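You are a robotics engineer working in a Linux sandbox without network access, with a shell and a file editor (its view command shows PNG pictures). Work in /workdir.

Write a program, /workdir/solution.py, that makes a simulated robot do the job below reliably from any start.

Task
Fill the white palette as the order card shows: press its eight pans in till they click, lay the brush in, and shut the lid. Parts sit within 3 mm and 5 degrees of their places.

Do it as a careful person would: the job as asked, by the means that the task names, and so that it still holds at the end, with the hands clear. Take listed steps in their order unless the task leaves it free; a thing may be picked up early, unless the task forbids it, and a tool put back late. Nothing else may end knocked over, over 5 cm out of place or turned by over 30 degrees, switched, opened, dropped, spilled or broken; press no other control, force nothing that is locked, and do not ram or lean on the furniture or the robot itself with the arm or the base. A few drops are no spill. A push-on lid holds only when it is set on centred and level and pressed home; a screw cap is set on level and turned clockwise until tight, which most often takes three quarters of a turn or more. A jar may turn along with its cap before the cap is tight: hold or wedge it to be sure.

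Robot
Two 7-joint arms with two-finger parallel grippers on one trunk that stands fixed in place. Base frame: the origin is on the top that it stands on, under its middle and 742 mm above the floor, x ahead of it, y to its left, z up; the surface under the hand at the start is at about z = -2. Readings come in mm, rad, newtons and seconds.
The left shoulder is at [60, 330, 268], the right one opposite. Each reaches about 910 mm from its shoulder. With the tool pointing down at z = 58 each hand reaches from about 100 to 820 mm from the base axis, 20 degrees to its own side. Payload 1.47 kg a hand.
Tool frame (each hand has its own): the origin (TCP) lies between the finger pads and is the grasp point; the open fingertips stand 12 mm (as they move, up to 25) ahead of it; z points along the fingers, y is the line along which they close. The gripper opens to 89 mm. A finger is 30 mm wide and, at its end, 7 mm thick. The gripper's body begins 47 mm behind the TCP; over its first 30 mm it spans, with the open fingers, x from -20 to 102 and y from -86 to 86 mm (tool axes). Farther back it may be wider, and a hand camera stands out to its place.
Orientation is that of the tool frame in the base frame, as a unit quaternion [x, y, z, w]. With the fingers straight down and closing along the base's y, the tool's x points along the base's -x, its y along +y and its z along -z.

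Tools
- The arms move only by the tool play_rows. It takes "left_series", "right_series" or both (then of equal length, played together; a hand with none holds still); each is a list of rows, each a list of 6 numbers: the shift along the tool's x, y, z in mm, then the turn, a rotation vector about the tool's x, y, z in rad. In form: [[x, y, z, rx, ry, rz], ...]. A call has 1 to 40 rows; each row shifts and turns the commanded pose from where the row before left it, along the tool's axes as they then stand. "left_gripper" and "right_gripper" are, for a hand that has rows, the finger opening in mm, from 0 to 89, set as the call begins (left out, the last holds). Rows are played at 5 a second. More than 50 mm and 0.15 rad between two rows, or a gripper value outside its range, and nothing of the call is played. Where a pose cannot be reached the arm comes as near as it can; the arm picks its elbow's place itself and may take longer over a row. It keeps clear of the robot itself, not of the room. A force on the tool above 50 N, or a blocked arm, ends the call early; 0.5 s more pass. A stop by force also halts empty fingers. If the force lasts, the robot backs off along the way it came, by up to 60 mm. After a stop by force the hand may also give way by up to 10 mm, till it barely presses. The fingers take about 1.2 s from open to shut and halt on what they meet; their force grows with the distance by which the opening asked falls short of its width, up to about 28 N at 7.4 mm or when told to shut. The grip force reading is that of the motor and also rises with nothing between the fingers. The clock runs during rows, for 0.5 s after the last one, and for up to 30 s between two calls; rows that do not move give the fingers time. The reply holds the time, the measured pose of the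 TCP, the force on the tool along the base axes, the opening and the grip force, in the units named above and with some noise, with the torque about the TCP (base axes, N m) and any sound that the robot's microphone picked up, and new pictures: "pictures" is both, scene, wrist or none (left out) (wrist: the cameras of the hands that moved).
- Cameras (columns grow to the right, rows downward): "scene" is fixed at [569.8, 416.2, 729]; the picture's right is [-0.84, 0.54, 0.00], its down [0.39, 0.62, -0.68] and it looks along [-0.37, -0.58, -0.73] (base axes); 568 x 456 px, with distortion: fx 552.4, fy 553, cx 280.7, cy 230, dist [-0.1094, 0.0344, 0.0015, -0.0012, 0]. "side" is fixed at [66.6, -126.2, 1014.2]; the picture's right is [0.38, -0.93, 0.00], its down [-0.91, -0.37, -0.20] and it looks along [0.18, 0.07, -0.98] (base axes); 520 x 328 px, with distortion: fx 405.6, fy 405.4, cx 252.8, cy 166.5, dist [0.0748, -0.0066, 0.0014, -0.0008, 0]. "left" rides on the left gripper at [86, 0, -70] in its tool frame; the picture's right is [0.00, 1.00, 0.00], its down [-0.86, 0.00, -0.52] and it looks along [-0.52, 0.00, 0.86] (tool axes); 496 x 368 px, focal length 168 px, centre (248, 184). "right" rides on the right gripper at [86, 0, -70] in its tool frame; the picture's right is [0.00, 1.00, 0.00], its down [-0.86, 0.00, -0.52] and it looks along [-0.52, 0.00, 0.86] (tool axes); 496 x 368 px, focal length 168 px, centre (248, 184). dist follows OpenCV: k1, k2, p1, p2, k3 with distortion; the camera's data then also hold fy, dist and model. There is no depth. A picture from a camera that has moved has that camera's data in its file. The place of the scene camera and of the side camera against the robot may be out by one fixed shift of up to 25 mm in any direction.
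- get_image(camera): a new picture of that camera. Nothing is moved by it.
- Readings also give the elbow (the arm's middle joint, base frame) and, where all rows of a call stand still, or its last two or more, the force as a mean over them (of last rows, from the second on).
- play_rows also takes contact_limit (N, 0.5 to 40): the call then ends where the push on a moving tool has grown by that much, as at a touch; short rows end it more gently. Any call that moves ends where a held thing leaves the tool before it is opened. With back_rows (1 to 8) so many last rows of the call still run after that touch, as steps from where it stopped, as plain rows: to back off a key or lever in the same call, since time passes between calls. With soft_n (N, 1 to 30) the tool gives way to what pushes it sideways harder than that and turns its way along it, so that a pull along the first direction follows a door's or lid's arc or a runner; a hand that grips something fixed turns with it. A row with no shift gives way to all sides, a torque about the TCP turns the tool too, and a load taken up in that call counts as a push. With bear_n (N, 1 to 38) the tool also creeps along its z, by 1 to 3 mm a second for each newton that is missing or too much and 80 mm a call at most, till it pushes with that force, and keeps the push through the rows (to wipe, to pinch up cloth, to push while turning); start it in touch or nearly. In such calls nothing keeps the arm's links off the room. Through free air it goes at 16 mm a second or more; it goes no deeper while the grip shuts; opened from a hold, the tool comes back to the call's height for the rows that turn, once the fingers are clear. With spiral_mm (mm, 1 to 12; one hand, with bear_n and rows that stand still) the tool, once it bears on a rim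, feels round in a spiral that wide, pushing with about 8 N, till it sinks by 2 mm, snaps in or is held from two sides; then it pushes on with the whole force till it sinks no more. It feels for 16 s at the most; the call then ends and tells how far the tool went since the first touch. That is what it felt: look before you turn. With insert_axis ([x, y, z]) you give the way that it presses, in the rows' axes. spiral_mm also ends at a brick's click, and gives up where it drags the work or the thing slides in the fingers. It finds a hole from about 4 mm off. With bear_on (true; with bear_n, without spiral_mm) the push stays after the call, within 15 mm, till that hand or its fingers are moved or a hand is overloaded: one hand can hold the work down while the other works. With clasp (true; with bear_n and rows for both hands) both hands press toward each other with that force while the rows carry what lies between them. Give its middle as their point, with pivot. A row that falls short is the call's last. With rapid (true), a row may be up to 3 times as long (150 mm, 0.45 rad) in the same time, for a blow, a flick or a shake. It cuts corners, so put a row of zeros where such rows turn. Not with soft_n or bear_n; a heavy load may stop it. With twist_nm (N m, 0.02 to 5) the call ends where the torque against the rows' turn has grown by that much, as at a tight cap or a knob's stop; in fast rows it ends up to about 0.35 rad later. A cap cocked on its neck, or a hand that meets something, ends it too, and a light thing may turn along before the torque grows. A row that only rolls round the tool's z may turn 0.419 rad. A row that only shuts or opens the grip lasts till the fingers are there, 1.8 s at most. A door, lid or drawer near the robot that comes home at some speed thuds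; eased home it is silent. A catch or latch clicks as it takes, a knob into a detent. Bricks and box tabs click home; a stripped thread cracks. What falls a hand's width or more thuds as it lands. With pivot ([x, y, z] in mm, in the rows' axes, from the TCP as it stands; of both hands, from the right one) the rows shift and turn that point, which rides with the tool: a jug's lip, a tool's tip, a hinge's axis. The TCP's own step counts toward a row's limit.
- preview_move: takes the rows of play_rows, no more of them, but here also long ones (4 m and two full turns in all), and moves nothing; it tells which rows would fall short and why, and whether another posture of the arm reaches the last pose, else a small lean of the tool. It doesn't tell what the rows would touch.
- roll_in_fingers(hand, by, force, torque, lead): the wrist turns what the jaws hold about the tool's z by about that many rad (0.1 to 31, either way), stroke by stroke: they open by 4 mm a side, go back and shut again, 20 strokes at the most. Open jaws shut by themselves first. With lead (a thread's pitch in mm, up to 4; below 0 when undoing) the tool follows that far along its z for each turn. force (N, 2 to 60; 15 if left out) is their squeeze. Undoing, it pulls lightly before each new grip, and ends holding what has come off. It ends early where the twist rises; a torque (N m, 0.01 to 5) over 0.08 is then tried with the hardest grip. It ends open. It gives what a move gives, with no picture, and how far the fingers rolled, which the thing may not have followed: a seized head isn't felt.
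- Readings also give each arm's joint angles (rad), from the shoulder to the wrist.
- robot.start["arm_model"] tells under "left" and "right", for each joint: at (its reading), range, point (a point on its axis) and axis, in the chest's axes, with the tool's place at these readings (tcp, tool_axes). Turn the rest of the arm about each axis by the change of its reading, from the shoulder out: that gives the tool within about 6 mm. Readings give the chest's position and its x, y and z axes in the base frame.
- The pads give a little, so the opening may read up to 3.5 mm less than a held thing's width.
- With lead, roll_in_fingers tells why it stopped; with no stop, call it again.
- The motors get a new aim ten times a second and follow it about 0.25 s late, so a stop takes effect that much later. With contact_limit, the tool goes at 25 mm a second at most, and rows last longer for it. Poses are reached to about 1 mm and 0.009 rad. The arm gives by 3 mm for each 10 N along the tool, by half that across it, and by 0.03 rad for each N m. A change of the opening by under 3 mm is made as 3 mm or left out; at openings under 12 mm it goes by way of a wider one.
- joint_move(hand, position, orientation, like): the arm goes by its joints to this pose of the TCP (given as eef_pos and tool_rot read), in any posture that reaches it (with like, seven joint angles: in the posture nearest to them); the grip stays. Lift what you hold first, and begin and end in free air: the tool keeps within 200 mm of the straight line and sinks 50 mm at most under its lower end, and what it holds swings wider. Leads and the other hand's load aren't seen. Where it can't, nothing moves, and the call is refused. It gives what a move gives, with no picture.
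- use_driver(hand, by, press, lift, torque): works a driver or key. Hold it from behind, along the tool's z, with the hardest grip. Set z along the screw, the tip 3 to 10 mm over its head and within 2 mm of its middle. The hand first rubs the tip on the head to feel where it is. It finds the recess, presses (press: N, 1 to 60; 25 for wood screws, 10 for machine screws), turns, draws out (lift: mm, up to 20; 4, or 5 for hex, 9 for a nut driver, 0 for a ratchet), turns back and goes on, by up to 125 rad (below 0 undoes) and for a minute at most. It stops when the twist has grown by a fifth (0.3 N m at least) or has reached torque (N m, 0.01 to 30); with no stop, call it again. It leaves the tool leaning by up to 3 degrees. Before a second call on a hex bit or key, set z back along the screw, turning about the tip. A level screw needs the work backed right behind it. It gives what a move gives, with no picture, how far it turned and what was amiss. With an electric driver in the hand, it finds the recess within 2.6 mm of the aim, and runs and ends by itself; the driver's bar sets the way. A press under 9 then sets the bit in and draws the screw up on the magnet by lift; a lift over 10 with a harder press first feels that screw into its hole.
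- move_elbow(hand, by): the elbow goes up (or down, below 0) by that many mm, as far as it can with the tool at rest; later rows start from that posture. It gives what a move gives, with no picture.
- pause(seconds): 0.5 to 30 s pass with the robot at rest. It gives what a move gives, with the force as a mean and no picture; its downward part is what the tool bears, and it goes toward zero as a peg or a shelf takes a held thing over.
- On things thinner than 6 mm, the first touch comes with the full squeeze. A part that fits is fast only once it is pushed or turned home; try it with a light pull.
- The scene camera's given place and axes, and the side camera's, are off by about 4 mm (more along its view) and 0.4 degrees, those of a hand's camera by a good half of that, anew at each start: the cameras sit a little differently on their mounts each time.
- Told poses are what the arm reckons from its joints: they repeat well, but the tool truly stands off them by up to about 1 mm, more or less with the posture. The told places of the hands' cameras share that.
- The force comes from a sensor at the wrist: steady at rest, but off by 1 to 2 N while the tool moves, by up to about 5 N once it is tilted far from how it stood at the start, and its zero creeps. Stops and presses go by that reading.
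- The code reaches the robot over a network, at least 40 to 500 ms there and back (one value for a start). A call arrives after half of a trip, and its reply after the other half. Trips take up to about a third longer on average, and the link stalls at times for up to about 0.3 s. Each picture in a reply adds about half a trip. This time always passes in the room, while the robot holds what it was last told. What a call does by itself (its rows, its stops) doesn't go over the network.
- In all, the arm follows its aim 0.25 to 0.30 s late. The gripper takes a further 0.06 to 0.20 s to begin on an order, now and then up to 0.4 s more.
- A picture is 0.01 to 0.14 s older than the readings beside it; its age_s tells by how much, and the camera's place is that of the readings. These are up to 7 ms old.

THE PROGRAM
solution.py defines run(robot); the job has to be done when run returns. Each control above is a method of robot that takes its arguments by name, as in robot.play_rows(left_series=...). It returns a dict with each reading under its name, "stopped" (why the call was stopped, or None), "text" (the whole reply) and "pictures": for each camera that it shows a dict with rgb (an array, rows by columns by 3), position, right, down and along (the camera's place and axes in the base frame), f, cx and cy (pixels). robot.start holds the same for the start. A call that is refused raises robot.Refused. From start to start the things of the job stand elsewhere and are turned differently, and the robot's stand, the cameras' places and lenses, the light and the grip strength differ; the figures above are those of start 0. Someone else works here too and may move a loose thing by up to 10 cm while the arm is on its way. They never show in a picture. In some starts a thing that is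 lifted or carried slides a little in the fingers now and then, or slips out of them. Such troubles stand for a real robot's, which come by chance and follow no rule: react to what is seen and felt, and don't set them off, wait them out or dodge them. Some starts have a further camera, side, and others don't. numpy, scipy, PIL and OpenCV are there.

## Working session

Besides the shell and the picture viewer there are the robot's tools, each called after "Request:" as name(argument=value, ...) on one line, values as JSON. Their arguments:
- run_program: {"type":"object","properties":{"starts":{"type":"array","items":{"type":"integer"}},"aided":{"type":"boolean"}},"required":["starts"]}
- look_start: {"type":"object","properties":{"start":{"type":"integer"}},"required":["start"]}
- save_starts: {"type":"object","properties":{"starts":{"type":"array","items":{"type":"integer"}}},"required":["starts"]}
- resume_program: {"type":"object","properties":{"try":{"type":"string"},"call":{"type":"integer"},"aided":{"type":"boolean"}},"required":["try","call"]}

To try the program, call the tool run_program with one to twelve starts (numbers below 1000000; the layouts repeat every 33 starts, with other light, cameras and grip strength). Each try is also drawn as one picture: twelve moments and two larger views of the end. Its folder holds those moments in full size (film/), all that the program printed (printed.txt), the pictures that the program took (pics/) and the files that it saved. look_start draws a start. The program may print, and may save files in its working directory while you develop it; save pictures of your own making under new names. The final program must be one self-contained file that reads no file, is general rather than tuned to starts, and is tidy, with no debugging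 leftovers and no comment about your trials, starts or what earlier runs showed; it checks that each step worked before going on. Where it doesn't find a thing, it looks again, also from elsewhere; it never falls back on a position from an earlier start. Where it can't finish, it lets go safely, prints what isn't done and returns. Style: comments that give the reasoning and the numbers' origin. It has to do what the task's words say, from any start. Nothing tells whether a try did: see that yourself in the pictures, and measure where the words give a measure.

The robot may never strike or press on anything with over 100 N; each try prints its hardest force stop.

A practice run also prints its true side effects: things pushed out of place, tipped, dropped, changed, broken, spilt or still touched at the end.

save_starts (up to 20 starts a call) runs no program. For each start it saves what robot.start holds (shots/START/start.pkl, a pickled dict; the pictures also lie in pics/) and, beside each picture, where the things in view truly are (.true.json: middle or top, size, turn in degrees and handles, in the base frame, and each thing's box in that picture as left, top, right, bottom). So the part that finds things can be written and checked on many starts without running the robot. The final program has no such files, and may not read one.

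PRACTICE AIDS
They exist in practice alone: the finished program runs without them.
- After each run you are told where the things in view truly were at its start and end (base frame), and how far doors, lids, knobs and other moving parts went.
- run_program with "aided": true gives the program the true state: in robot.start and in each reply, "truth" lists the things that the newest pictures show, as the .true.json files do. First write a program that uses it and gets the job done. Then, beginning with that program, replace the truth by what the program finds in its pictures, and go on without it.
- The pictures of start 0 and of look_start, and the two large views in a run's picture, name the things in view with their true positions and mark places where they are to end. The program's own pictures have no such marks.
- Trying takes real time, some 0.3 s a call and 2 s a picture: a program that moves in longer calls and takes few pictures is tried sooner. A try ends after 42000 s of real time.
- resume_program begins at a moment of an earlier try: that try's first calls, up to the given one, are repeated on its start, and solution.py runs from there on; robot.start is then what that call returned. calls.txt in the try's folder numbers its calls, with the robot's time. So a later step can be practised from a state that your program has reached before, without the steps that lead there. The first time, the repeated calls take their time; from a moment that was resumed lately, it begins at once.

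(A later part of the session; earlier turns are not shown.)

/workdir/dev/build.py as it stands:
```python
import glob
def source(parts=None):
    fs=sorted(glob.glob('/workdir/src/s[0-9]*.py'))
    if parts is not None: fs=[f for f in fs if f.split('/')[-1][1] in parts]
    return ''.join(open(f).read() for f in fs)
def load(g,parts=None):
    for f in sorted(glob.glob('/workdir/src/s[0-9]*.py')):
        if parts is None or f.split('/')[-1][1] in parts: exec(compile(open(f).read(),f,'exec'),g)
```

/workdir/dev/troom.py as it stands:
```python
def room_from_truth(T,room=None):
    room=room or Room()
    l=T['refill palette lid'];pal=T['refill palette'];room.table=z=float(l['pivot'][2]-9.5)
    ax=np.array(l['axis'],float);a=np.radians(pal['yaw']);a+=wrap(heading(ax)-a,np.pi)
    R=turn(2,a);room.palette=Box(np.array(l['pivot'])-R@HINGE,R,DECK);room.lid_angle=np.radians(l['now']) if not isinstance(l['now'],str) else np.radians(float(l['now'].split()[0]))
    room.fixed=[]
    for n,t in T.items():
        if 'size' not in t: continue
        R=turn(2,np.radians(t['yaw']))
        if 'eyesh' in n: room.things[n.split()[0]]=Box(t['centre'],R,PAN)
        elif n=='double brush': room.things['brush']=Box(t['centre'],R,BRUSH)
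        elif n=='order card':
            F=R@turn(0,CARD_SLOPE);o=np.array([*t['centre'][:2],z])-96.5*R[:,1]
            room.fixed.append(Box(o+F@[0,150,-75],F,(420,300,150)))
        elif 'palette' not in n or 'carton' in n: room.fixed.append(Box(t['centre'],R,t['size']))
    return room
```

```bash
cd /workdir && cat src/s7_job.py
```

```text
# =============================================================================================
# The job
# =============================================================================================
Held = collections.namedtuple('Held', 'hand name well grip load')  # load is its Box in the tool frame


class Job:
    def __init__(self, robot):
        self.room = Room()
        self.arms = Arms(robot, self.room)
        self.eyes = Eyes(robot, self.arms, self.room)
        self.held = None
        self.order = None
        self.clicked = set()  # the wells whose pan was heard to click
        self.upset = False  # a setback has still to be recovered from

    # ---- taking and laying down

    def carried(self):
        """The held thing in the base frame."""
        (p, R), load = self.arms.pose(self.held.hand), self.held.load
        return Box(p + R @ load.p, R @ load.R, load.size)

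    def in_tool(self, hand, thing):
        p, R = self.arms.pose(hand)
        return Box((thing.p - p) @ R, R.T @ thing.R, thing.size)

    def descend(self, reach, p, R):
        """Down the planned way to a corrected pose, and on till something is felt; returns the way back."""
        arms, hand = self.arms, reach.hand
        way = [p + reach.back * share for share in (1, .7, .4, 6 / reach.back[2])]
        ignore = ('deck', *reach.ignore, *self.room.things)
        if follow(self.room, hand, self.room.posture[hand], R, way, hand_spheres(reach.opening), ignore, -4) is None:
            raise Setback('the way down is no longer free')
        arms.move(hand, way[0], R)
        if not (arms.touch(hand, way[-1] - way[0], 5, 4) or arms.touch(hand, -17 * UP)):
            raise Setback('the hand feels no ground')
        return way[0]

    def lies_as_planned(self, name, option):
        """Take a close look at a thing before gripping it."""
        room, (_, grip, reach) = self.room, option
        planned = room.things[name]
        self.eyes.glance(self.eyes.view(reach.hand))
        thing, tool = room.things[name], hand_spheres(reach.opening)
        neighbours = [box for other, box in room.things.items() if other != name]
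        return (self.eyes.trust[name] and np.linalg.norm(thing.p - planned.p) < 12
                and abs(wrap(thing.yaw - planned.yaw)) < .25
                and (box_distance(placed(tool, *grip.pose(thing)), neighbours) > tool[:, 3] - 2).all())

    def pick(self, name, well, option):
        """Take a thing: the fingertips feel for the ground beside it, rise a little and close."""
        room, arms, (_, grip, reach) = self.room, self.arms, option
        hand, thing = reach.hand, room.things[name]
        (p, R), width = grip.pose(thing), grip.width(thing)
        above = self.descend(reach, p, R)
        felt, ground = arms.pose(hand)[0][2] + low_corner(R, reach.opening)[2], thing.p[2] - thing.size[2] / 2
        if not room.over_deck(thing.p):  # there they may as well have landed in a hollow or on a pan
            if felt > ground + 3.5:  # vision tells heights to about 2 mm
                self.eyes.trust[name] = MISSING
                raise Setback(f'the hand is stopped on its way to the {name} one')
            ground = felt
        rise = max(ground - felt, 0) + grip.tip_gap
        arms.shift(hand, (rise + low_corner(R, reach.opening)[2] - low_corner(R, width)[2]) * UP)
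        # Asking for 8 mm less than the width gives the full grip.
        if abs(arms.set_opening(hand, width - 8) - width) > 2.5:
            arms.set_opening(hand, reach.opening)
            self.eyes.missed(name)
            raise Setback(f'the fingers missed the {name} one')
        load = self.in_tool(hand, Box([*thing.p[:2], ground + thing.size[2] / 2], thing.R, thing.size))
        load.p[1] = 0  # the fingers centre what they grip
        if grip.rolling:
            load = Box(load.p, load.R @ turn(1, np.pi / 2), load.size[::-1])
            room.rolls[name] -= 1
        self.held = Held(hand, name, well, grip, load)
        self.eyes.take(name)
        arms.play(hand, [(point, R) for point in np.linspace(arms.aim[hand][0] + 5 * UP, above, 4)])

    def still_holds(self):
        return abs(self.arms.opening(self.held.hand) - self.held.grip.width(self.held.load)) < 4

    def forget_load(self, trust):
        """The held thing now lies under the hand."""
        thing, name = self.carried(), self.held.name
        thing.p[2] = self.room.table + thing.size[2] / 2 + DECK[2] * self.room.over_deck(thing.p)
        self.eyes.put(name, Box(thing.p, turn(2, thing.yaw), thing.size), trust)
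        self.held = None

    def release(self, play):
        if not self.still_holds():
            raise Setback('the load is gone')
        self.arms.set_opening(self.held.hand, self.held.grip.width(self.held.load) + play)
        self.forget_load(SEEN)

    def lay_aside(self):
        hand, load, reach = self.held.hand, self.held.load, plan_aside(self.room, self.held, self.carried()).reach
        if reach is None:
            raise Setback('there is no free spot on the table')
        with self.room.trying('spot', spot_name(reach.p)):
            self.arms.approach(reach, load)
            above = self.descend(reach, reach.p, reach.R)
        self.release(10)
        self.arms.move(hand, above, step=12)

    def fetch(self, name, well):
        """Get a thing into a hand in a grip in which it can go into its well."""
        room = self.room
        for _ in range(10):
            self.eyes.seek(name)
            option, angle = plan_fetch(room, name, well)
            if option.reach is None:
                self.eyes.missed(name)
                raise Setback(f'neither hand can reach the {name} one')
            if angle != room.lid_angle:
                self.swing_lid(angle)
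                continue
            with room.trying(name, option.reach.hand, option.grip.tilt, option.grip.quarter):
                self.arms.approach(option.reach)
                if not self.lies_as_planned(name, option):
                    continue
                self.pick(name, well, option)
            if option.grip.final:
                return
            self.lay_aside()
        raise Setback(f'the {name} one keeps getting away')

    # ---- the palette

    def placing(self, option):
        return self.room.trying(self.held.well, self.held.hand, option.grip.tilt, option.grip.quarter)

    def load_outline(self):
        thing = self.carried()
        return Box(thing.p, thing.R, thing.size + 5)

    def hover(self):
        """Bring the held thing over its place and measure the palette; returns (Option, View)."""
        hand, _, well, grip, load = self.held
        for _ in range(4):
            option = cheapest(place for place in plan_places(self.room, well, [hand])
                              if (place.grip.tilt, place.grip.shift) == (grip.tilt, grip.shift))
            if option.reach is None:
                break
            with self.placing(option):
                self.arms.approach(option.reach, load)
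            if not self.still_holds():
                raise Setback('the load is gone')
            view = self.eyes.view(hand)
            if self.eyes.check_palette(view, [self.load_outline()]):
                return option, view
        raise Setback("the place can't be reached in this grip")

    def feel_into_well(self, hand, target):
        """Set the held pan down round the target, a TCP at the deck's height, till it sinks in.

        The well leaves only 0.5 mm on each side, about what vision and the arm are good for.
        Each miss rules out the places round it, and the next try goes where most chance is left.
        """
        arms, axes = self.arms, self.room.palette.R[:, :2]
        offsets = patch((7, 5), spacing=.2)
        chance = (1 + ((offsets / [1.1, .8]) ** 2).sum(1)) ** -2.5
        fits = (abs(offsets[:, None] - offsets) < .45).all(2)
        for _ in range(14):
            (aim, R), stands = arms.aim[hand], arms.pose(hand)[0]
            goal = aim + target + axes @ offsets[(fits @ chance).argmax()] - stands
            # Always coming from the same side makes the joints stick in the same way.
            side = 2 * turn(2, heading(goal - SHOULDER[hand]))[:, 1]
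            arms.play(hand, [(aim + 3 * UP, R), (goal + 4 * UP + side, R), (goal + 2 * UP, R)])
            arms.touch(hand, -7 * UP, step=.8)
            landed = arms.pose(hand)[0] - target
            if landed[2] < -1.3:
                return True
            chance[(abs(offsets - landed @ axes) < .45).all(1)] *= .1
        return False

    def insert(self, option, view):
        """Lower the held pan into its well and let go of it; returns the way back."""
        room, arms, (_, grip, reach) = self.room, self.arms, option
        hand, name, well = self.held[:3]
        pan = find_held_pan(view, self.carried())
        if np.linalg.norm(pan.p - self.carried().p) > 4.5:  # the fingers would land on the next pan
            raise Setback(f'the {name} pan has slid in the fingers')
        self.held = self.held._replace(load=self.in_tool(hand, pan))
        # Set down 4 mm off on purpose, the pan stands on the deck. That gives the deck's height by
        # feel, and a picture in which the pan and its well compare without parallax.
        seat = room.seat(well, DECK[2])
        R = grip.pose(seat)[1]
        above = self.descend(reach, seat.at(0, 4, 0) - R @ self.held.load.p, R)
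        view, stands = self.eyes.view(hand), arms.pose(hand)[0]
        if not self.eyes.check_palette(view, [self.load_outline()]):
            raise Setback('the palette has moved')
        seat, pan = room.seat(well, DECK[2]), self.carried()
        pan.p[2] = seat.p[2]
        if not self.feel_into_well(hand, stands + seat.p - find_held_pan(view, pan).p):
            raise Setback(f"the {name} pan doesn't go into its well")
        self.release(7)
        return above

    def press_pan(self, hand, well, grip):
        """Press a pan that lies in its well till it clicks; returns how high its top came to stand.

        It would slide in the grip at 20 N, which is less than its catch may need, so the shut
        fingers press it from above: in the middle, and failing that toward either end.
        """
        room, arms = self.room, self.arms
        top, R = press_pose(room, well, grip)[0] + 6 * UP, arms.aim[hand][1]
        arms.move(hand, np.r_[arms.aim[hand][0][:2], top[2]])
        arms.set_opening(hand, 0)
        lowest = np.inf
        for v in (0, 7, -7, 0):
            arms.move(hand, top + v * room.palette.R[:, 1])
            arms.touch(hand, -12 * UP)
            lowest = arms.press(hand, 'snap') + low_corner(R, 0)[2]
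            if 'snap' in arms.heard:
                break
            arms.shift(hand, 3 * UP)
        return lowest - room.table

    def set_pan(self, name, well):
        room, arms = self.room, self.arms
        self.fetch(name, well)
        option, view = self.hover()
        hand = option.reach.hand
        with self.placing(option):
            above = self.insert(option, view)
            # A pan on its catch sticks so fast that it would lift the palette: it is never pulled out.
            self.eyes.take(name)
            room.filled.add(well)
            height = self.press_pan(hand, well, option.grip)
        if 'snap' not in arms.heard and height > DECK[2] + PAN[2] - 1.8:  # on the rim, not 2.6 mm lower on the catch
            room.filled.discard(well)
            self.eyes.put(name, room.seat(well, DECK[2]), SEEN)
            raise Setback(f'the {name} pan has missed its well')
        arms.move(hand, above, step=15)

    def press_again(self, well):
        """Press a pan that was left on its catch, with whichever hand does that best."""
        room, arms, options = self.room, self.arms, []
        for hand, quarter, tilt in itertools.product(HANDS, range(4), (0, .25, -.25)):
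            # Along the pan the shut fingers are narrower than it, so its neighbours take none of the force.
            grip = Grip(quarter, tilt, 0, True)
            reach = plan_reach(room, hand, *press_pose(room, well, grip), 0, ('deck',)) if tilt or quarter % 2 else None
            if reach is not None:
                options.append(Option(reach.cost + 2 * abs(tilt) + room.doubt(well, hand, tilt, quarter), grip, reach))
        _, grip, reach = cheapest(options)
        if reach is None:
            raise Setback(f'neither hand can reach the {self.order[well]} pan')
        with room.trying(well, reach.hand, grip.tilt, grip.quarter):
            arms.approach(reach)
            if not self.eyes.check_palette(self.eyes.view(reach.hand)):
                raise Setback('the palette has moved')
            self.press_pan(reach.hand, well, grip)
            if 'snap' not in arms.heard:
                raise Setback(f"the {self.order[well]} pan doesn't click")
        arms.shift(reach.hand, reach.back, step=15)

    def fill(self, well):
        if well not in self.room.filled:
            self.set_pan(self.order[well], well)
        if 'snap' not in self.arms.heard:
            self.press_again(well)
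        self.clicked.add(well)

    def lay_brush(self):
        room, arms = self.room, self.arms
        self.fetch('brush', None)
        option, view = self.hover()
        hand, seat = self.held.hand, room.seat(None)
        R = option.grip.pose(seat)[1]
        load = self.in_tool(hand, find_held_brush(view, self.carried()))
        with self.placing(option):
            above = self.descend(option.reach, seat.p - R @ load.p, R)
        self.release(7)
        arms.move(hand, above, step=8)
        view = self.eyes.view(hand)
        self.eyes.check_palette(view, [seat])
        brush, seat = self.eyes.brush_on_deck(view), room.seat(None)
        if brush is None:
            self.eyes.trust['brush'] = MISSING
            raise Setback("the brush isn't in its trough")
        room.things['brush'] = brush
        if np.linalg.norm(seat.local(brush.p)[:2]) > 3 or abs(wrap(brush.yaw - seat.yaw, np.pi)) > np.radians(4):
            raise Setback('the brush lies askew')
        self.eyes.take('brush')

    def push_lid(self, reach, u, target):
        """From the point above a planned start, push the lid along its arc, for the palette slides at 1 N."""
        room, arms, hand, R = self.room, self.arms, reach.hand, reach.R
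        closing = target < room.lid_angle
        arms.move(hand, reach.p + reach.back)
        if arms.touch(hand, -reach.back, 4, 4):
            raise Setback('the fingers are stopped on their way to the lid')
        angles = np.linspace(room.lid_angle, target, int(abs(target - room.lid_angle) / .06) + 2)
        arc = [lid_push(room, angle, closing, u, R) for angle in angles]
        points = [*np.linspace(arms.aim[hand][0], arc[0], 4)[1:-1], *arc]
        self.eyes.palette_lost = True  # till the lid has been seen at its new angle
        if arms.play(hand, [(point, R) for point in points], contact_limit=9)['stopped']:
            arms.aim[hand] = arms.pose(hand)
        away = arms.aim[hand][0] + (6 if closing else -6) * room.lid(target).R[:, 2] * [1, 1, closing]
        arms.play(hand, [(away - rise * R[:, 2], R) for rise in (0, 10, 22, 35)])
        room.lid_angle = target

    def swing_lid(self, target):
        room, eyes = self.room, self.eyes
        for _ in range(4):
            plan, planned = plan_lid(room, target), room.lid()
            if plan is None:
                raise Setback('neither hand can reach the lid')
            reach, u, quarter = plan
            with room.trying('lid', reach.hand, u, quarter):
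                self.arms.approach(reach)
                eyes.check_lid(reach.hand)
                if np.linalg.norm(room.lid().at(u, -45, 0) - planned.at(u, -45, 0)) < 7:
                    self.push_lid(reach, u, target)
                    eyes.check_lid(reach.hand)
                    return
        raise Setback('the lid keeps moving')

    def shut_lid(self):
        room, arms = self.room, self.arms
        if 'click' in arms.heard:
            return
        if room.lid_angle > 1.2 and plan_lid(room, .1) is None:
            self.swing_lid(1.)
        if room.lid_angle > .2:
            self.swing_lid(.1)
        options = []
        for hand, quarter, tilt, u in itertools.product(HANDS, range(4), (0, .3, -.3), (0, 35, -35)):
            # The catch is at the middle of the front bar.
            R, way = pointing_down(room.palette.yaw + quarter * np.pi / 2, tilt), ('catch', hand, u, quarter)
            p = room.palette.at(u, HINGE[1] - LID_LENGTH + 7, HINGE[2] + LID_THICKNESS + 3) - low_corner(R, 0)
            reach = plan_reach(room, hand, p, R, 0, ('deck', 'lid'))
            if reach is not None:
                options.append(Option(reach.cost + 2 * abs(tilt) + abs(u) / 40 + room.doubt(*way), way, reach))
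        _, way, reach = cheapest(options)
        if reach is None:
            raise Setback("neither hand can reach the lid's catch")
        with room.trying(*way):
            arms.approach(reach)
            above = self.descend(reach, reach.p, reach.R)
            arms.press(reach.hand, 'click')
            arms.move(reach.hand, above, step=15)
            if 'click' not in arms.heard:
                self.eyes.palette_lost = True
                raise Setback("the lid didn't click")

    # ---- the whole

    def recover(self):
        """Back to empty hands that are clear of everything, and to a palette whose place is known."""
        if self.held is not None and not self.still_holds():
            self.forget_load(MISSING)
        for hand in HANDS:
            self.arms.back_off(hand)
        if self.held is not None:
            self.lay_aside()
        if self.eyes.palette_lost:
            self.eyes.seek_palette()
        self.upset = False

    def attempt(self, step, *arguments, tries=7):
        """Repeat a step till it works; False if it never does."""
        for _ in range(tries):
            try:
                if self.upset:
                    self.recover()
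                step(*arguments)
                return True
            except Setback as setback:
                self.upset = True
                print(f'Setback: {setback}')
        return False

    def survey(self):
        # A repeated round looks from other places.
        shift = self.eyes.rng.uniform(-50, 50, 3) * bool(self.eyes.offset)
        self.order = self.eyes.survey(shift)

    def effort(self, well):
        name = self.order[well]
        return plan_fetch(self.room, name, well)[0].cost if self.eyes.trust[name] and name in self.room.things else np.inf

    def work(self):
        """Do the steps in their order; returns what isn't done."""
        if not self.attempt(self.survey):
            return ['the pans', 'the brush', 'the lid']
        for _ in range(2):  # a pan that fails gets another turn once the others are out of its way
            left = sorted(set(range(len(self.order))) - self.clicked)
            while left and (not self.upset or self.attempt(self.recover, tries=3)):
                # The row grows from one pan outward, so that each new pan has an empty well beside it.
                well = min([well for well in left if {well - 1, well + 1} & self.room.filled] or left, key=self.effort)
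                left.remove(well)
                self.arms.heard = ''
                self.attempt(self.fill, well)
        missing = [f'the {name} pan' for well, name in enumerate(self.order) if well not in self.clicked]
        if missing or not self.attempt(self.lay_brush):
            return missing + ['the brush', 'the lid']
        return [] if self.attempt(self.shut_lid) else ['the lid']

    def withdraw(self):
        """Leave the hands empty and clear. What couldn't be laid aside is set down where it is."""
        arms = self.arms
        if self.held is not None:
            self.attempt(self.recover, tries=2)
        if self.held is not None:
            with contextlib.suppress(Setback):
                arms.touch(self.held.hand, (self.room.table - self.carried().p[2]) * UP, 4, 4)
                self.release(10)
        for step, hand in itertools.product((arms.back_off, arms.park), HANDS):
            with contextlib.suppress(Setback):
                step(hand)


def run(robot):
    job = Job(robot)
    undone = job.work()
    job.withdraw()
    print('Not done: ' + ', '.join(undone) if undone else 'The palette is filled and shut.')
```

```bash
cd /workdir && sed -n 120,212p src/s2_plan.py; cat dev/mk.sh dev/dr2.sh dev/dr2.py dev/x_tumble.py; cat dev/lg.sh dev/ev.sh
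```

```text
    def clearance(self, hand, q, tool, ignore=()):
        """The least room round the arm in each posture. Ignoring 'table' lets the fingers touch it."""
        centres, radii = arm_spheres(hand, q, tool)
        ends = np.cumsum([len(spheres) for spheres in ARM_SPHERES])
        padded = radii + ARM_ROOM * (np.arange(len(radii)) < ends[-1])
        gap = sphere_gap(centres[:, ends[3] + 3:], padded[ends[3] + 3:], centres[:, :ends[1]], radii[:ends[1]])
        centres, radii, padded = centres[:, ends[0]:], radii[ends[0]:], padded[ends[0]:]
        other = arm_spheres(OTHER[hand], self.posture[OTHER[hand]], hand_spheres(89))
        gap = np.minimum(gap, sphere_gap(centres, radii, *other) - ROOM_BETWEEN_ARMS)
        above = centres[..., 2] - self.table
        if 'table' in ignore:
            above[:, radii < 10] = np.inf
        return np.minimum(gap, (np.minimum(above, box_distance(centres, self.obstacles(ignore))) - padded).min(1))


def best_posture(room, hand, p, R, tool, ignore=(), wanted=12.):
    """The plainest posture for a pose that leaves room round the arm, with its cost, or None."""
    q = postures(hand, p, R)
    q = q[np.argsort(strain(q))]
    # With the arm swivelled flat or the wrist turned over, rows make the elbow wander.
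    q = q[(abs(q[:, 2]) < 1.25) & (abs(q[:, 4]) < 1.5)]
    if not len(q):
        return None
    # What the hand itself runs into, no posture can mend.
    most = (box_distance(placed(tool, p, R), room.obstacles(ignore)) - tool[:, 3]).min()
    if most < 0:
        return None
    gap = room.clearance(hand, q[:1], tool, ignore)
    if gap[0] < min(wanted, most - .01):
        q = q[::len(q) // 16 + 1]
        gap = room.clearance(hand, q, tool, ignore)
    cost = strain(q[:len(gap)]) + 2 * (1 - gap / wanted).clip(0) ** 2 + 1e3 * (gap < 0)
    best = np.argmin(cost)
    return (q[best], cost[best]) if gap[best] >= 0 else None


def follow(room, hand, q, R, points, tool, ignore=(), least=0.):
    """The last posture of a straight move through the points, or None if it can't be made."""
    path = [q]
    for p in points:
        q = nearest_posture(hand, p, R, q)
        if q is None or abs(q - path[-1])[3:].max() > .6:
            return None
        path.append(q)
    return q if room.clearance(hand, np.array(path[1:]), tool, ignore).min() >= least else None


def between(hand, a, b):
    """Postures on the joints' straight way from a to b, some 15 mm apart at the tool."""
    p = link_frames(hand, np.linspace(a, b, 9))[-1][0]
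    length = np.linalg.norm(np.diff(p, axis=0), axis=1).sum() + 110 * abs(b - a).max()
    return np.linspace(a, b, int(length / 15) + 3)


def short_legs(hand, a, b):
    """Stops on the joints' straight way from a to b, so close together that joint_move keeps to it.

    It would take a way of its own where the tool strays 200 mm from a line or sinks by 50 mm, and
    it refuses to tilt a load by more than 1 rad at a time.
    """
    p, R = link_frames(hand, np.linspace(a, b, 17))[-1]
    if (np.linalg.norm(p - np.linspace(p[0], p[-1], 17), axis=1).max() < 140
            and p[:, 2].min() > p[[0, -1], 2].min() - 35 and np.ptp(np.arcsin(R[:, 2, 0])) < .85):
        return [b]
    return short_legs(hand, a, (a + b) / 2) + short_legs(hand, (a + b) / 2, b)


def find_way(room, hand, goal, tool, spare, refused):
    """Postures that lead to the goal round all obstacles and refused postures, or None."""
    start = room.posture[hand]
    ends = np.array([start, goal])
    end_p, end_R = link_frames(hand, ends)[-1]
    end_gap = room.clearance(hand, ends, tool)

    def free(q):
        # Next to either end there need be no more room than there is at that end.
        away = np.linalg.norm(link_frames(hand, q)[-1][0][:, None] - end_p, axis=2)
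        need = np.minimum((end_gap - 3 + .04 * away).min(1), spare)
        return ((room.clearance(hand, q, tool) >= np.maximum(need, min(end_gap.min() - 1, 0)))
                & (abs(q[:, None] - refused).max(2) > .1).all(1))

    if free(between(hand, start, goal)).all():
        return short_legs(hand, start, goal)
    # A roadmap of random postures, whose legs are checked only once a shortest way uses them.
    nodes = [start, goal]
    for (q, p, R), rise in itertools.product(zip(ends, end_p, end_R), (25, 60, 110, 180)):
        nodes += [nearest_posture(hand, p + rise * UP, R, q), nearest_posture(hand, p - rise * R[:, 2], R, q)]
    nodes = [q for q in nodes if q is not None]
    rng, blocked, clear = np.random.default_rng(0), set(), set()
    bearings = [heading(p - SHOULDER[hand]) for p in end_p]
    for widen in (.2, .5, 1., 1.):
        for _ in range(30):
            bearing = rng.uniform(min(bearings) - widen, max(bearings) + widen)
#!/bin/bash
cd /workdir; if [ "$1" = final ]; then cat src/s[0-9]*.py > solution.py; else cat src/s[0-9]*.py dev/tap.py dev/dbg.py $1 > solution.py; fi; python -m py_compile solution.py && wc -l solution.py
#!/bin/bash
cd /workdir; [ -f tmp/dr$1.pkl ] || python dev/dr2.py mk $1
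OMP_NUM_THREADS=1 python dev/dr2.py $1 0 > tmp/o1 & OMP_NUM_THREADS=1 python dev/dr2.py $1 1 > tmp/o2; wait; sort -k2,2n -k3,3n tmp/o1 tmp/o2 | sed -E 's/ +/ /g; s/\.0//g; s/\.( |\])/\1/g' > tmp/o; cut -d' ' -f1 tmp/o | sort | uniq -c | tr '\n' ' '; echo; grep "^FALSE\|^MISS" tmp/o; echo none: $(grep -h ^none tmp/o[12] | cut -d' ' -f5 | sort -r | head -8) hit: $(grep -h ^hit tmp/o[12] | cut -d' ' -f5 | sort | head -12)
exec(open('/workdir/dev/vc.py').read())
def recs(pre):
    for d in sorted(glob.glob('/workdir/runs/%s*'%pre)):
        r=d.split('/')[-1];S=handshots(r);cnt=collections.Counter()
        for i,p in enumerate(S):
            if 'drop' not in p: continue
            name,n,lo,hi,hid,filled,P,R,lid,off,tc=p['drop'];cnt[name]+=1
            if cnt[name]>9: continue
            ps=S[i-n+1:i+1];k=name+' eyeshadow pan';t=p['truth'][k] if any(k in x['seen'] for x in ps) else None
            yield r,p['n'],p['drop'],[{k:v for k,v in x.items() if k not in('drop','truth')} for x in ps],t,p['truth']
def load(rec):
    r,n,(name,_,lo,hi,hid,filled,P,R,lid,off,tc),ps,t,T=rec;room=Room();room.filled=filled;room.palette=Box(P,R,DECK);room.table=P[2];room.lid_angle=lid;V=[]
    for p in ps: v=mkview(p,off[p['cam']]);label(v,table_colour(v,room,tc[p['cam']]));V.append(v)
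    return V,room,name,lo,hi,[Box(*b) for b in hid]
if __name__=='__main__':
    if sys.argv[1]=='mk': pickle.dump(list(recs(sys.argv[2])),open('/workdir/tmp/dr%s.pkl'%sys.argv[2],'wb'));sys.exit()
    for rec in pickle.load(open('/workdir/tmp/dr%s.pkl'%sys.argv[1],'rb'))[int(sys.argv[2])::2]:
        a=load(rec);V,room,name,lo,hi,_=a;t=rec[4];s,b=find_dropped_pan(*a)
        inside=t is not None and (t['centre'][:2]>lo+15).all() and (t['centre'][:2]<hi-15).all();e=t and np.linalg.norm((b.p-t['centre'])[:2])
        kind=('hit' if t and e<6 else 'FALSE') if s>=.2 else 'MISS' if inside else 'none'
        near=min((np.linalg.norm((b.p-x['centre'])[:2]),k.split()[0],x.get('tilt')) for k,x in rec[5].items() if 'centre' in x)
        print(kind,rec[0][9:],rec[1],name,'%.2f'%s,int(b.size[2]),int(hi[0]-lo[0]),room.palette.local(b.p).round(),'true',t and (t['tilt'],int(np.ptp(t['foot_top_z'])),room.palette.local(np.array(t['centre'])).round().tolist()),'e%.0f'%(e or 0),'near %.0f %s %s'%near if kind=='FALSE' else '',faces_forward(V,b,name) if kind=='hit' else '')

# experiment: every pan is let go once, tilted, over the table or the palette
_hover = Job.hover; _gone = set(); _rng = np.random.default_rng(1)
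def _h(job):
    hand, name, well, grip, load = job.held; room, arms = job.room, job.arms
    if name in _gone: return _hover(job)
    _gone.add(name); rng = np.random.default_rng(int(abs(room.palette.p[0]) * 100) + len(_gone)); deck = len(_gone) % 3 == 0
    for _ in range(300):
        spot = room.palette.at(rng.uniform(-100, 100), rng.uniform(-45, 30), 0) if deck else np.array([rng.uniform(120, 420), rng.uniform(-300, 300), room.table])
        if not deck and box_distance(spot, room.obstacles()) < 45: continue
        R = pointing_down(rng.uniform(0, 7), grip.tilt + (name != 'brush') * rng.choice([-1, 1]) * rng.uniform(.3, 1.25)) @ turn(0, rng.uniform(-.3, .3))
        r = plan_reach(room, hand, spot + rng.uniform(50, 65) * UP, R, 50, back=10.)
        if r is not None and r.cost < 1: break
    arms.approach(r, load); arms.set_opening(hand, 50)
    raise Setback('let go')
Job.hover = _h
#!/bin/bash
# lg.sh run from to
awk -v a=$2 -v b=$3 '/^[0-9]/{n=$1} n>=a&&n<=b' /workdir/runs/$1/log.txt | sed -E 's/ F \[-?[01]\.[0-9], -?[01]\.[0-9], -?[01]\.[0-9]\]//; s/[a-z_]*\/(fetch|approach)\///g; s/set_pan\///' | uniq | cut -c1-${4:-150}
#!/bin/bash
# ev.sh run from to : events only
awk -v a=$2 -v b=$3 '/^[0-9]/{n=$1} n>=a&&n<=b&&/# (dropped|forward|plan |aside|pressed)|!!|REFUSED/{print n $0}' /workdir/runs/$1/log.txt | sed -E 's/ +/ /g; s/ [0-9.]+s$//; s/\.( |\])/\1/g; s/3 views score //; s/# //; s/dropped /D /; s/ lid [0-9]+//; s/Setback: //; s/\[ /[/g; s/ open[0-9]+//' | cut -c1-${4:-110}
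```

```bash
cd /workdir && cat dev/tap.py dev/dbg.py; cat tmp/o | head -120
```

```text
# ---- development tap
import pickle, time as _time, sys as _sys
np.set_printoptions(precision=2, suppress=True, linewidth=200)
LOG = open('log.txt', 'w')
def log(*a):
    print(*a, file=LOG, flush=True)
class Tap:
    def __init__(s, robot):
        s.robot = robot; s.start = robot.start; s.Refused = robot.Refused
        s.T = {}; s.shots = []; s.n = 0; s.last = robot.start; s.tag = ''; s.tags = []; s.take(robot.start)
    def take(s, r):
        if 'left_eef_pos' in r: s.last = r
        for x in r.get('truth') or []: s.T[x['name']] = x
        for c, p in (r.get('pictures') or {}).items():
            p = dict(p); p.update(cam=c, n=s.n, tag=s.tag, truth=dict(s.T), seen=[x['name'] for x in r.get('truth') or []],
                                  state={k: v for k, v in s.last.items() if k.startswith(('left_', 'right_', 'time'))})
            s.shots.append(p)
    def __getattr__(s, name):
        def f(**k):
            fr = _sys._getframe(1); st = []
            while fr and fr.f_code.co_name != 'run': st.append(fr.f_code.co_name); fr = fr.f_back
            s.tag = '/'.join(x for x in st[::-1] if x not in ('play', 'move', 'shift', 'do', '<lambda>', 'picture', '<listcomp>', 'work', 'attempt', 'shoot', 'view'))
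            h = k.get('hand') or k.get('camera') or ('left' if 'left_series' in k else 'right')
            try: r = getattr(s.robot, name)(**k)
            except s.Refused as e:
                log('   REFUSED', s.tag, name, h, str(e)[:300], np.round(k.get('position', 0)), np.round(k.get('like', 0), 2)); raise
            s.n += 1; s.take(r); s.tags.append(s.tag)
            extra = [l[:200] if 'as much as was asked' not in l else 'TOUCH' for l in r['text'].split('\n') if not l.startswith(('time', 'left joints', 'right joints', 'left_', 'right_', 'chest', 'truth'))]
            if 'left_eef_pos' in r:
                log(s.n, '%.1f' % r['time'], s.tag[-44:], h[0], r[h + '_eef_pos'], 'F', r[h + '_ft_force'], 'w', r[h + '_gripper_width'], *extra,
                    *([np.round(r[h + '_joint angles'], 2)] if 'travel' in s.tag else []))
            else: log(s.n, s.tag[-44:], name, h[0], *(extra if 'would fall short' in r['text'] else []))
            return r
        return f
    def dump(s): pickle.dump(s.shots, open('shots.pkl', 'wb'))


# ---- development logging (wraps the real functions; changes no behaviour)
import traceback
TAP = None
def _true(name):
    return TAP.T.get({'brush': 'double brush', 'stand': 'brush stand'}.get(name, name + ' eyeshadow pan'))
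def _err(name, b):
    t = _true(name)
    if not t: return '%s' % b.p.round(0)
    return '%s err %s %.0fdeg tilt %s' % (b.p.round(0), (-b.local(np.array(t['centre']))).round(1), np.degrees(wrap(b.yaw - np.radians(t['yaw']), np.pi)), t.get('tilt'))
def _wrap(owner, name, after):
    f = getattr(owner, name) if owner else globals()[name]
    def g(*a, **k):
        t = _time.process_time(); r = f(*a, **k)
        try: after(r, _time.process_time() - t, *a, **k)
        except Exception as e: log('   # log error', name, repr(e))
        return r
    g.__code__ = g.__code__.replace(co_name='do')
    setattr(owner, name, g) if owner else globals().__setitem__(name, g)
def _opt(o): return 'none' if o.reach is None else 'c%.2f %s q%d t%.2f s%d %s open%d' % (o.cost, o.reach.hand[0], o.grip.quarter, o.grip.tilt, o.grip.shift, 'final' if o.grip.final else 'ASIDE', o.reach.opening)
_wrap(None, 'plan_fetch', lambda r, t, room, n, w: log('   # plan', n, _opt(r[0]), 'lid %.0f' % np.degrees(r[1]), '%.1fs' % t))
_wrap(None, 'plan_aside', lambda r, t, *a: log('   # aside', _opt(r), r.reach and r.reach.p.round(), '%.1fs' % t))
_wrap(None, 'plan_lid', lambda r, t, room, a: log('   # lidplan %.0f' % np.degrees(a), r and (r[0].hand, round(float(r[0].cost),2), r[1], r[0].R[:, 2].round(2)), '%.1fs' % t))
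_wrap(None, 'find_lid_angle', lambda r, t, *a: log('   # lid seen %.0f' % np.degrees(r), TAP.T.get('refill palette lid', {}).get('now')))
def _held(r, t, v, b, *a): log('   # held', JOB.held.name, 'shift %.2f' % b.local(r.p)[0], _err(JOB.held.name, r)); TAP.shots[-1]['held'] = (JOB.held.name, b.p, b.R, r.p)
_wrap(None, 'find_held_pan', _held); _wrap(None, 'find_held_brush', _held)
def _pal(r, t, views, room, p, hidden=(), *a):
    l = TAP.T.get('refill palette lid')
    log('   # palette', *(r and (r.p.round(2), float(round(np.degrees(r.yaw), 2)), 'moved', p.local(r.p).round(2), 'err', l and (HINGE - r.local(np.array(l['pivot']))).round(1)) or [None]))
    TAP.shots[-1]['pal'] = (p.p, p.R, set(room.filled), room.lid_angle, [(b.p, b.R, b.size) for b in hidden])
_wrap(None, 'fit_palette', _pal)
_last = {}
def _not(r, t, s, *a):
    o = []
    for n, b in s.room.things.items():
        old = _last.get(n); tr = _true(n)
        if old is None or np.linalg.norm((old[0].p - b.p)[:2]) > 5 or old[1] != s.trust[n]:
            o.append('%s:%d:%s' % (n, s.trust[n], '%.0f' % np.linalg.norm((b.p - tr['centre'])[:2]) if tr else b.p[:2].round()))
        _last[n] = b, s.trust[n]
    if o: log('   # notice', *o)
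_wrap(Eyes, 'notice', _not)
_wrap(Job, 'press_pan', lambda r, t, s, *a: log('   # pressed to %.1f' % r, s.arms.heard))
_wrap(Eyes, 'brush_on_deck', lambda r, t, s, v: log('   # on deck', r and (_err('brush', r), s.room.palette.local(r.p).round(1))))
def _dr(r, t, V, room, n, lo, hi, hid):
    log('   # dropped', n, len(V), 'views score %.2f' % r[0], r[1].size, _err(n, r[1]), 'pal', room.palette.local(r[1].p).round(), '%.1fs' % t)
    TAP.shots[-1]['drop'] = (n, len(V), lo, hi, [(b.p, b.R, b.size) for b in hid], set(room.filled), room.palette.p, room.palette.R, room.lid_angle, dict(JOB.eyes.offset), dict(JOB.eyes.table_colour))
_wrap(None, 'find_dropped_pan', _dr)
_wrap(None, 'faces_forward', lambda r, t, *a: log('   # forward', r))
_wrap(Job, 'feel_into_well', lambda r, t, s, h, tg: log('   # feel', s.held.name, r, 'tries', sum('feel_into' in x and 'touch' in x for x in TAP.tags[-1 - TAP.tags[::-1].index(next(x for x in TAP.tags[::-1] if 'feel_into' not in x)):]), 'at tool xyz', ((s.arms.pose(h)[0] - tg) @ pointing_down(heading(s.arms.pose(h)[1][:, 0]))).round(2), 'target', tg.round(2)))
_init = Job.__init__
def _i(s, r):
    global JOB
    _init(s, r); JOB = s
Job.__init__ = _i
_print = print
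_said = {}
def print(*a, **k):
    if 'file' not in k: log('   !!', *a); _said.setdefault(str(a[0]).replace('Setback: ', '')[:80], []).append(TAP.n)
    else: _print(*a, **k)
_run = run
def run(robot):
    global TAP
    TAP = Tap(robot)
    try: _run(TAP)
    except Exception: _print(traceback.format_exc()[-900:])
    finally: TAP.dump()
    _print(*['%s %s;' % (k, v[:4] + ['..%d' % len(v)] * (len(v) > 4)) for k, v in _said.items()])
    _print('time', TAP.last['time'], 'cpu %.0f' % _time.process_time())
hit 9 42 purple 0.59 10 340 [ 190 -236 5] true (0, 10, [191, -237, 5]) e1 True
FALSE 9 53 purple 0.50 10 90 [ 134 -139 5] true (0, 10, [191, -237, 5]) e113 near 1 white 0 
hit 9 75 purple 0.57 10 340 [ 188 -237 5] true (0, 10, [191, -237, 5]) e3 True
FALSE 9 81 purple 0.53 10 90 [ 95 -158 5] true (0, 10, [191, -237, 5]) e124 near 1 white 0 
none 9 122 purple 09 20 340 [83 78 10] true (0, 10, [191, -237, 5]) e333 
none 9 134 purple 07 10 340 [196 -94 5] true (0, 10, [191, -237, 5]) e143 
none 9 140 purple 05 10 340 [194 -93 5] true (0, 10, [191, -237, 5]) e143 
none 9 146 purple 04 10 340 [209 -92 5] true (0, 10, [191, -237, 5]) e145 
none 9 154 purple 03 10 339 [196 -73 5] true (0, 10, [191, -237, 5]) e164 
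FALSE 9 218 brown 0.24 10 340 [ 186 -138 5] true None e0 near 35 brown 39 
FALSE 9 225 brown 0.40 10 89 [ 187 -138 5] true None e0 near 36 brown 39 
hit 9 246 brown 0.37 10 340 [ 92 -158 5] true (180, 10, [93, -158, 3]) e1 False
hit 9 253 brown 0.31 10 90 [ 93 -158 5] true (180, 10, [93, -158, 3]) e0 False
FALSE 9 274 brown 0.37 10 340 [ 92 -158 5] true None e0 near 1 brown 180 
FALSE 9 283 brown 0.44 10 90 [ 91 -159 5] true None e0 near 1 brown 180 
hit 9 311 brown 0.26 20 340 [277 -30 10] true (90, 20, [278, -30, 8]) e1 True
hit 9 318 brown 0.29 20 90 [278 -30 10] true (90, 20, [278, -30, 8]) e1 True
hit 9 349 brown 0.55 10 340 [280 -19 5] true (0, 10, [280, -21, 3]) e2 True
hit 9 404 teal 0.56 10 340 [ 30 -12 19] true (0, 10, [31, -14, 19]) e3 True
hit 9 410 teal 0.65 10 90 [ 31 -13 19] true (0, 10, [31, -14, 19]) e0 True
hit 9 432 teal 0.66 10 340 [ 85 -138 5] true (0, 10, [86, -139, 5]) e2 True
hit 9 438 teal 0.74 10 90 [ 86 -138 5] true (0, 10, [86, -139, 5]) e1 True
hit 9 506 orange 0.36 10 340 [ 158 -213 5] true (180, 10, [159, -213, 4]) e1 False
hit 9 513 orange 0.49 10 90 [ 158 -213 5] true (180, 10, [159, -213, 4]) e1 False
hit 9 536 orange 0.39 10 340 [ 96 -158 5] true (180, 10, [96, -158, 4]) e1 False
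hit 9 544 orange 0.61 10 90 [ 96 -158 5] true (180, 10, [96, -158, 4]) e1 False
hit 9 575 orange 0.29 20 340 [ 96 -158 10] true (90, 20, [96, -158, 9]) e1 True
hit 9 587 orange 0.34 20 90 [ 95 -159 10] true (90, 20, [96, -158, 9]) e1 True
hit 9 613 orange 0.56 10 340 [ 80 -153 5] true (0, 10, [82, -153, 4]) e2 True
hit 9 621 orange 0.65 10 90 [ 81 -153 5] true (0, 10, [82, -153, 4]) e1 True
none 9 672 gold 04 34 340 [ 24 -48 26] true None e0 
none 9 678 gold 06 10 340 [ 111 -189 5] true None e0 
none 9 689 gold 04 34 340 [-46 -14 26] true None e0 
none 9 696 gold 05 34 340 [ 127 -183 17] true None e0 
none 9 716 gold 04 10 340 [ 111 -188 5] true None e0 
none 9 722 gold 05 34 340 [ 5 -53 26] true None e0 
none 9 733 gold 05 34 340 [90 5 25] true None e0 
none 9 739 gold 02 10 340 [ 363 -336 5] true None e0 
none 9 750 gold 01 34 340 [ 16 -337 17] true None e0 
FALSE 9 2032 black 0.26 10 340 [-18 -63 5] true None e0 near 41 orange 0 
FALSE 9 2038 black 0.32 10 89 [-16 -62 5] true None e0 near 40 orange 0 
none 9 2101 white 08 34 340 [ -45 -110 17] true (0, 10, [424, -136, 3]) e470 
none 9 2110 white 08 34 90 [-71 -82 17] true (0, 10, [424, -136, 3]) e498 
none 9 2136 white 09 20 340 [ 62 -148 10] true (0, 10, [424, -136, 3]) e363 
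FALSE 9 2142 white 0.28 20 90 [ 61 -149 10] true (0, 10, [424, -136, 3]) e363 near 2 gold 90 
none 9 2187 white 06 20 340 [ 82 -150 10] true (0, 10, [424, -136, 3]) e342 
none 9 2194 white 0.12 34 90 [ 97 -157 17] true (0, 10, [424, -136, 3]) e327 
FALSE 9 2222 white 0.21 20 340 [ 95 -144 10] true (0, 10, [424, -136, 3]) e329 near 1 gold 90 
none 9 2234 white 0.15 20 340 [ 95 -143 10] true (0, 10, [424, -136, 3]) e329 
FALSE 9 2240 white 0.20 20 340 [ 95 -144 10] true (0, 10, [424, -136, 3]) e329 near 1 gold 90 
hit 9 2538 pink 0.64 10 340 [283 9 5] true (0, 10, [284, 9, 4]) e1 True
hit 9 2544 pink 0.71 10 90 [284 9 5] true (0, 10, [284, 9, 4]) e1 True
MISS 17 65 white 0.19 20 339 [-155 -35 10] true (90, 20, [-154, -33, 9]) e1 
hit 17 71 white 0.21 10 90 [-154 -28 5] true (90, 20, [-154, -33, 9]) e5 False
MISS 17 92 white 0.19 20 340 [-214 -29 10] true (90, 20, [-215, -30, 9]) e1 
MISS 17 98 white 0.11 20 90 [-216 -29 10] true (90, 20, [-215, -30, 9]) e1 
MISS 17 104 white 0.14 10 340 [-195 -182 5] true (90, 20, [-215, -30, 9]) e154 
hit 17 110 white 0.24 20 340 [-215 -29 10] true (90, 20, [-215, -30, 9]) e0 False
MISS 17 117 white 0.16 20 90 [-215 -29 10] true (90, 20, [-215, -30, 9]) e1 
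hit 17 124 white 0.22 20 340 [-213 -29 10] true (90, 20, [-215, -30, 9]) e2 False
hit 17 131 white 0.23 20 90 [-215 -29 10] true (90, 20, [-215, -30, 9]) e1 True
hit 17 306 pink 0.46 20 340 [-220 52 10] true (90, 20, [-220, 52, 11]) e0 False
hit 17 315 pink 0.37 20 90 [-220 52 10] true (90, 20, [-220, 52, 11]) e1 False
hit 17 341 pink 0.72 10 340 [-277 -0 5] true (0, 10, [-277, 0, 6]) e0 True
hit 17 347 pink 0.80 10 90 [-276 -0 5] true (0, 10, [-277, 0, 6]) e0 True
MISS 17 393 gold 0.13 10 340 [119 26 5] true (163, 19, [120, 25, 9]) e1 
MISS 17 400 gold 0.13 10 340 [119 26 5] true (163, 19, [120, 25, 9]) e2 
none 17 411 gold 01 34 90 [-117 -47 17] true (163, 19, [120, 25, 9]) e248 
none 17 432 gold 04 20 339 [105 -7 19] true (180, 10, [123, 26, 5]) e37 
none 17 442 gold 08 34 90 [ -4 -142 17] true (180, 10, [123, 26, 5]) e211 
FALSE 17 469 gold 0.34 20 339 [ 7 -139 10] true (180, 10, [123, 26, 5]) e202 near 1 pink 90 
FALSE 17 476 gold 0.36 20 90 [ 7 -139 10] true (180, 10, [123, 26, 5]) e202 near 1 pink 90 
FALSE 17 507 gold 0.56 10 340 [ 7 -139 5] true (180, 10, [123, 26, 5]) e202 near 0 pink 180 
FALSE 17 513 gold 0.54 10 90 [ 7 -139 5] true (180, 10, [123, 26, 5]) e202 near 0 pink 180 
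hit 17 1705 orange 0.63 10 340 [-290 -21 5] true (0, 10, [-289, -20, 5]) e2 True
FALSE 17 1711 orange 0.63 10 90 [-231 10 5] true (0, 10, [-289, -20, 5]) e65 near 1 white 0 
hit 17 1728 orange 0.62 10 339 [-288 -21 5] true (0, 10, [-289, -20, 5]) e1 True
FALSE 17 1736 orange 0.44 10 90 [-230 11 5] true (0, 10, [-289, -20, 5]) e66 near 1 white 0 
hit 17 1755 orange 0.58 10 340 [-289 -21 5] true (0, 10, [-289, -20, 5]) e1 True
FALSE 17 1761 orange 0.59 10 90 [-231 11 5] true (0, 10, [-289, -20, 5]) e65 near 1 white 0 
FALSE 17 1786 orange 0.50 10 340 [ 78 -147 5] true (0, 10, [-289, -20, 5]) e388 near 1 white 0 
FALSE 17 1792 orange 0.46 10 90 [ 78 -146 5] true (0, 10, [-289, -20, 5]) e388 near 1 white 0 
hit 17 1812 orange 0.62 10 340 [-289 -20 5] true (0, 10, [-289, -20, 5]) e0 True
hit 17 2654 black 0.46 10 339 [ 41 -135 5] true (180, 10, [40, -135, 5]) e1 False
hit 17 2660 black 0.52 10 90 [ 40 -134 5] true (180, 10, [40, -135, 5]) e0 False
hit 17 2686 black 0.30 20 340 [ 64 -155 10] true (90, 20, [64, -156, 10]) e1 True
hit 17 2692 black 0.28 20 90 [ 64 -155 10] true (90, 20, [64, -156, 10]) e2 True
hit 17 2720 black 0.37 10 340 [ 63 -162 5] true (0, 10, [62, -162, 5]) e0 True
hit 17 2730 black 0.37 10 90 [ 63 -163 5] true (0, 10, [62, -162, 5]) e1 True
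hit 17 2781 purple 0.56 10 340 [ -6 -31 14] true (0, 10, [-7, -29, 14]) e1 True
hit 17 2787 purple 0.66 10 90 [ -6 -30 14] true (0, 10, [-7, -29, 14]) e1 True
hit 17 2812 purple 0.64 10 339 [ 59 -142 5] true (0, 10, [58, -142, 5]) e1 True
hit 17 2818 purple 0.66 10 90 [ 59 -142 5] true (0, 10, [58, -142, 5]) e1 True
hit 17 2874 brown 0.62 10 340 [-168 216 5] true (0, 10, [-168, 218, 6]) e2 True
hit 17 2887 brown 0.63 10 90 [-168 218 5] true (0, 10, [-168, 218, 6]) e1 True
hit 17 2970 teal 0.58 10 340 [-208 265 5] true (0, 10, [-209, 265, 5]) e1 True
hit 17 2982 teal 0.71 10 90 [-209 265 5] true (0, 10, [-209, 265, 5]) e0 True
hit 32 43 white 0.55 10 340 [ 130 -252 5] true (0, 10, [131, -253, 6]) e0 True
hit 32 50 white 0.57 10 90 [ 131 -252 5] true (0, 10, [131, -253, 6]) e1 True
hit 32 97 pink 0.35 20 340 [ 243 -121 10] true (90, 20, [243, -121, 11]) e1 False
hit 32 105 pink 0.34 20 90 [ 243 -121 10] true (90, 20, [243, -121, 11]) e0 False
hit 32 134 pink 0.41 20 340 [ 232 -144 10] true (90, 20, [232, -144, 11]) e1 False
hit 32 141 pink 0.42 20 90 [ 233 -143 10] true (90, 20, [232, -144, 11]) e1 False
hit 32 172 pink 0.67 10 340 [ 11 -139 5] true (0, 10, [11, -140, 6]) e1 True
hit 32 178 pink 0.79 10 90 [ 11 -140 5] true (0, 10, [11, -140, 6]) e0 True
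hit 32 225 gold 0.59 10 340 [ 77 -15 14] true (0, 10, [77, -13, 14]) e1 True
hit 32 232 gold 0.65 10 90 [ 77 -14 14] true (0, 10, [77, -13, 14]) e1 True
hit 32 254 gold 0.59 10 340 [ 10 -139 5] true (0, 10, [10, -140, 5]) e1 True
hit 32 262 gold 0.58 10 90 [ 10 -139 5] true (0, 10, [10, -140, 5]) e1 True
hit 32 333 orange 0.33 20 340 [ 302 -188 10] true (90, 20, [300, -188, 9]) e1 False
hit 32 340 orange 0.28 20 90 [ 302 -187 10] true (90, 20, [300, -188, 9]) e2 False
hit 32 376 orange 0.58 10 340 [ 225 -139 5] true (0, 10, [226, -139, 4]) e1 True
hit 32 384 orange 0.61 10 90 [ 225 -138 5] true (0, 10, [226, -139, 4]) e1 True
hit 32 460 teal 0.36 20 339 [ -6 -154 10] true (90, 20, [-7, -153, 11]) e1 False
hit 32 466 teal 0.30 20 90 [ -6 -153 10] true (90, 20, [-7, -153, 11]) e1 False
hit 32 501 teal 0.59 10 340 [ 164 -235 5] true (0, 10, [164, -235, 6]) e0 True
hit 32 509 teal 0.67 10 90 [ 164 -236 5] true (0, 10, [164, -235, 6]) e0 True
hit 32 583 brown 0.25 10 340 [-50 1 14] true (26, 26, [-49, 1, 16]) e1 True
hit 32 590 brown 0.30 10 340 [-49 1 14] true (26, 26, [-49, 1, 16]) e1 True
hit 32 598 brown 0.23 10 340 [-50 1 14] true (26, 26, [-49, 1, 16]) e1 True
```

```bash
cd /workdir && sed -n 121,200p tmp/o; cat dev/vc.py dev/show.py
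```

```text
hit 32 605 brown 0.35 10 340 [-50 1 14] true (26, 26, [-49, 1, 16]) e1 True
hit 32 628 brown 0.33 10 340 [-49 2 14] true (26, 26, [-49, 1, 16]) e1 True
hit 32 634 brown 0.22 10 340 [-51 1 14] true (26, 26, [-49, 1, 16]) e2 True
hit 32 640 brown 0.28 20 340 [-44 1 19] true (26, 26, [-49, 1, 16]) e5 False
hit 32 647 brown 0.34 10 340 [-49 2 14] true (26, 26, [-49, 1, 16]) e2 True
hit 32 658 brown 0.37 10 340 [-49 2 14] true (26, 26, [-49, 1, 16]) e1 True
hit 32 1052 purple 0.66 10 340 [ 57 -122 5] true (0, 10, [57, -122, 5]) e0 True
hit 32 1058 purple 0.68 10 90 [ 57 -121 5] true (0, 10, [57, -122, 5]) e0 True
FALSE 32 1110 black 0.50 10 340 [ 117 -122 5] true None e0 near 31 black 71 
FALSE 32 1122 black 0.54 10 90 [ 117 -122 5] true None e0 near 30 black 71 
hit 32 1153 black 0.33 20 340 [ 169 -115 10] true (90, 20, [168, -116, 11]) e1 True
hit 32 1171 black 0.37 20 340 [ 168 -115 10] true (90, 20, [168, -116, 11]) e1 True
hit 32 1177 black 0.35 20 90 [ 169 -115 10] true (90, 20, [168, -116, 11]) e1 True
hit 32 1209 black 0.36 10 340 [ 161 -126 5] true (0, 10, [161, -127, 6]) e1 True
hit 32 1216 black 0.46 10 90 [ 161 -127 5] true (0, 10, [161, -127, 6]) e1 True
import sys; sys.path.insert(0,"/workdir/dev")
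from common import *
import build,time,os; build.load(globals(),os.environ.get('PARTS','0123456')); exec(open('/workdir/dev/troom.py').read())
np.set_printoptions(precision=2,suppress=True,linewidth=200)
def mkview(p,err=np.zeros(3)):
    h=p['cam'];st=p['state']
    return View(p,(np.array(st[h+'_eef_pos']),Rotation.from_quat(st[h+'_tool_rot']).as_matrix()),st[h+'_gripper_width'],{k:np.array(st[k+'_joint angles']) for k in HANDS},np.array(err,float))
def startshots(s):
    d=start(s);T=truth(s)
    return [dict(d['pictures'][h],cam=h,state=d,truth=T,n=0) for h in HANDS]
SURV=sorted(x.split('/')[-1] for x in glob.glob('/workdir/runs/009_*')+glob.glob('/workdir/runs/010_*'))
def handshots(r): return [p for p in shots(r) if p['cam'] in HANDS]
def views(r):
    S=handshots(r);err={}
    for h in HANDS:
        E=[camera_error(mkview(p)) for p in S if p['cam']==h and p['state'][h+'_gripper_width']>40][:6];E=[e for e,s in E if s>.6]
        if E: err[h]=np.median(E,0)
    return S,[mkview(p,err[p['cam']]) for p in S]
import sys; sys.path.insert(0,"/workdir/dev")
from common import *
ims=[]
for a in sys.argv[1:]:
    if '_' in a: S={p['n']:p for p in shots(a) if p['cam'] in('left','right')};continue
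    im=S[int(a)]['rgb'].copy();cv2.putText(im,a,(3,14),0,.5,(255,0,0),1);ims.append(im)
save('/workdir/tmp/a.png',tile(ims,min(len(ims),3 if len(ims)!=4 else 2)))
```

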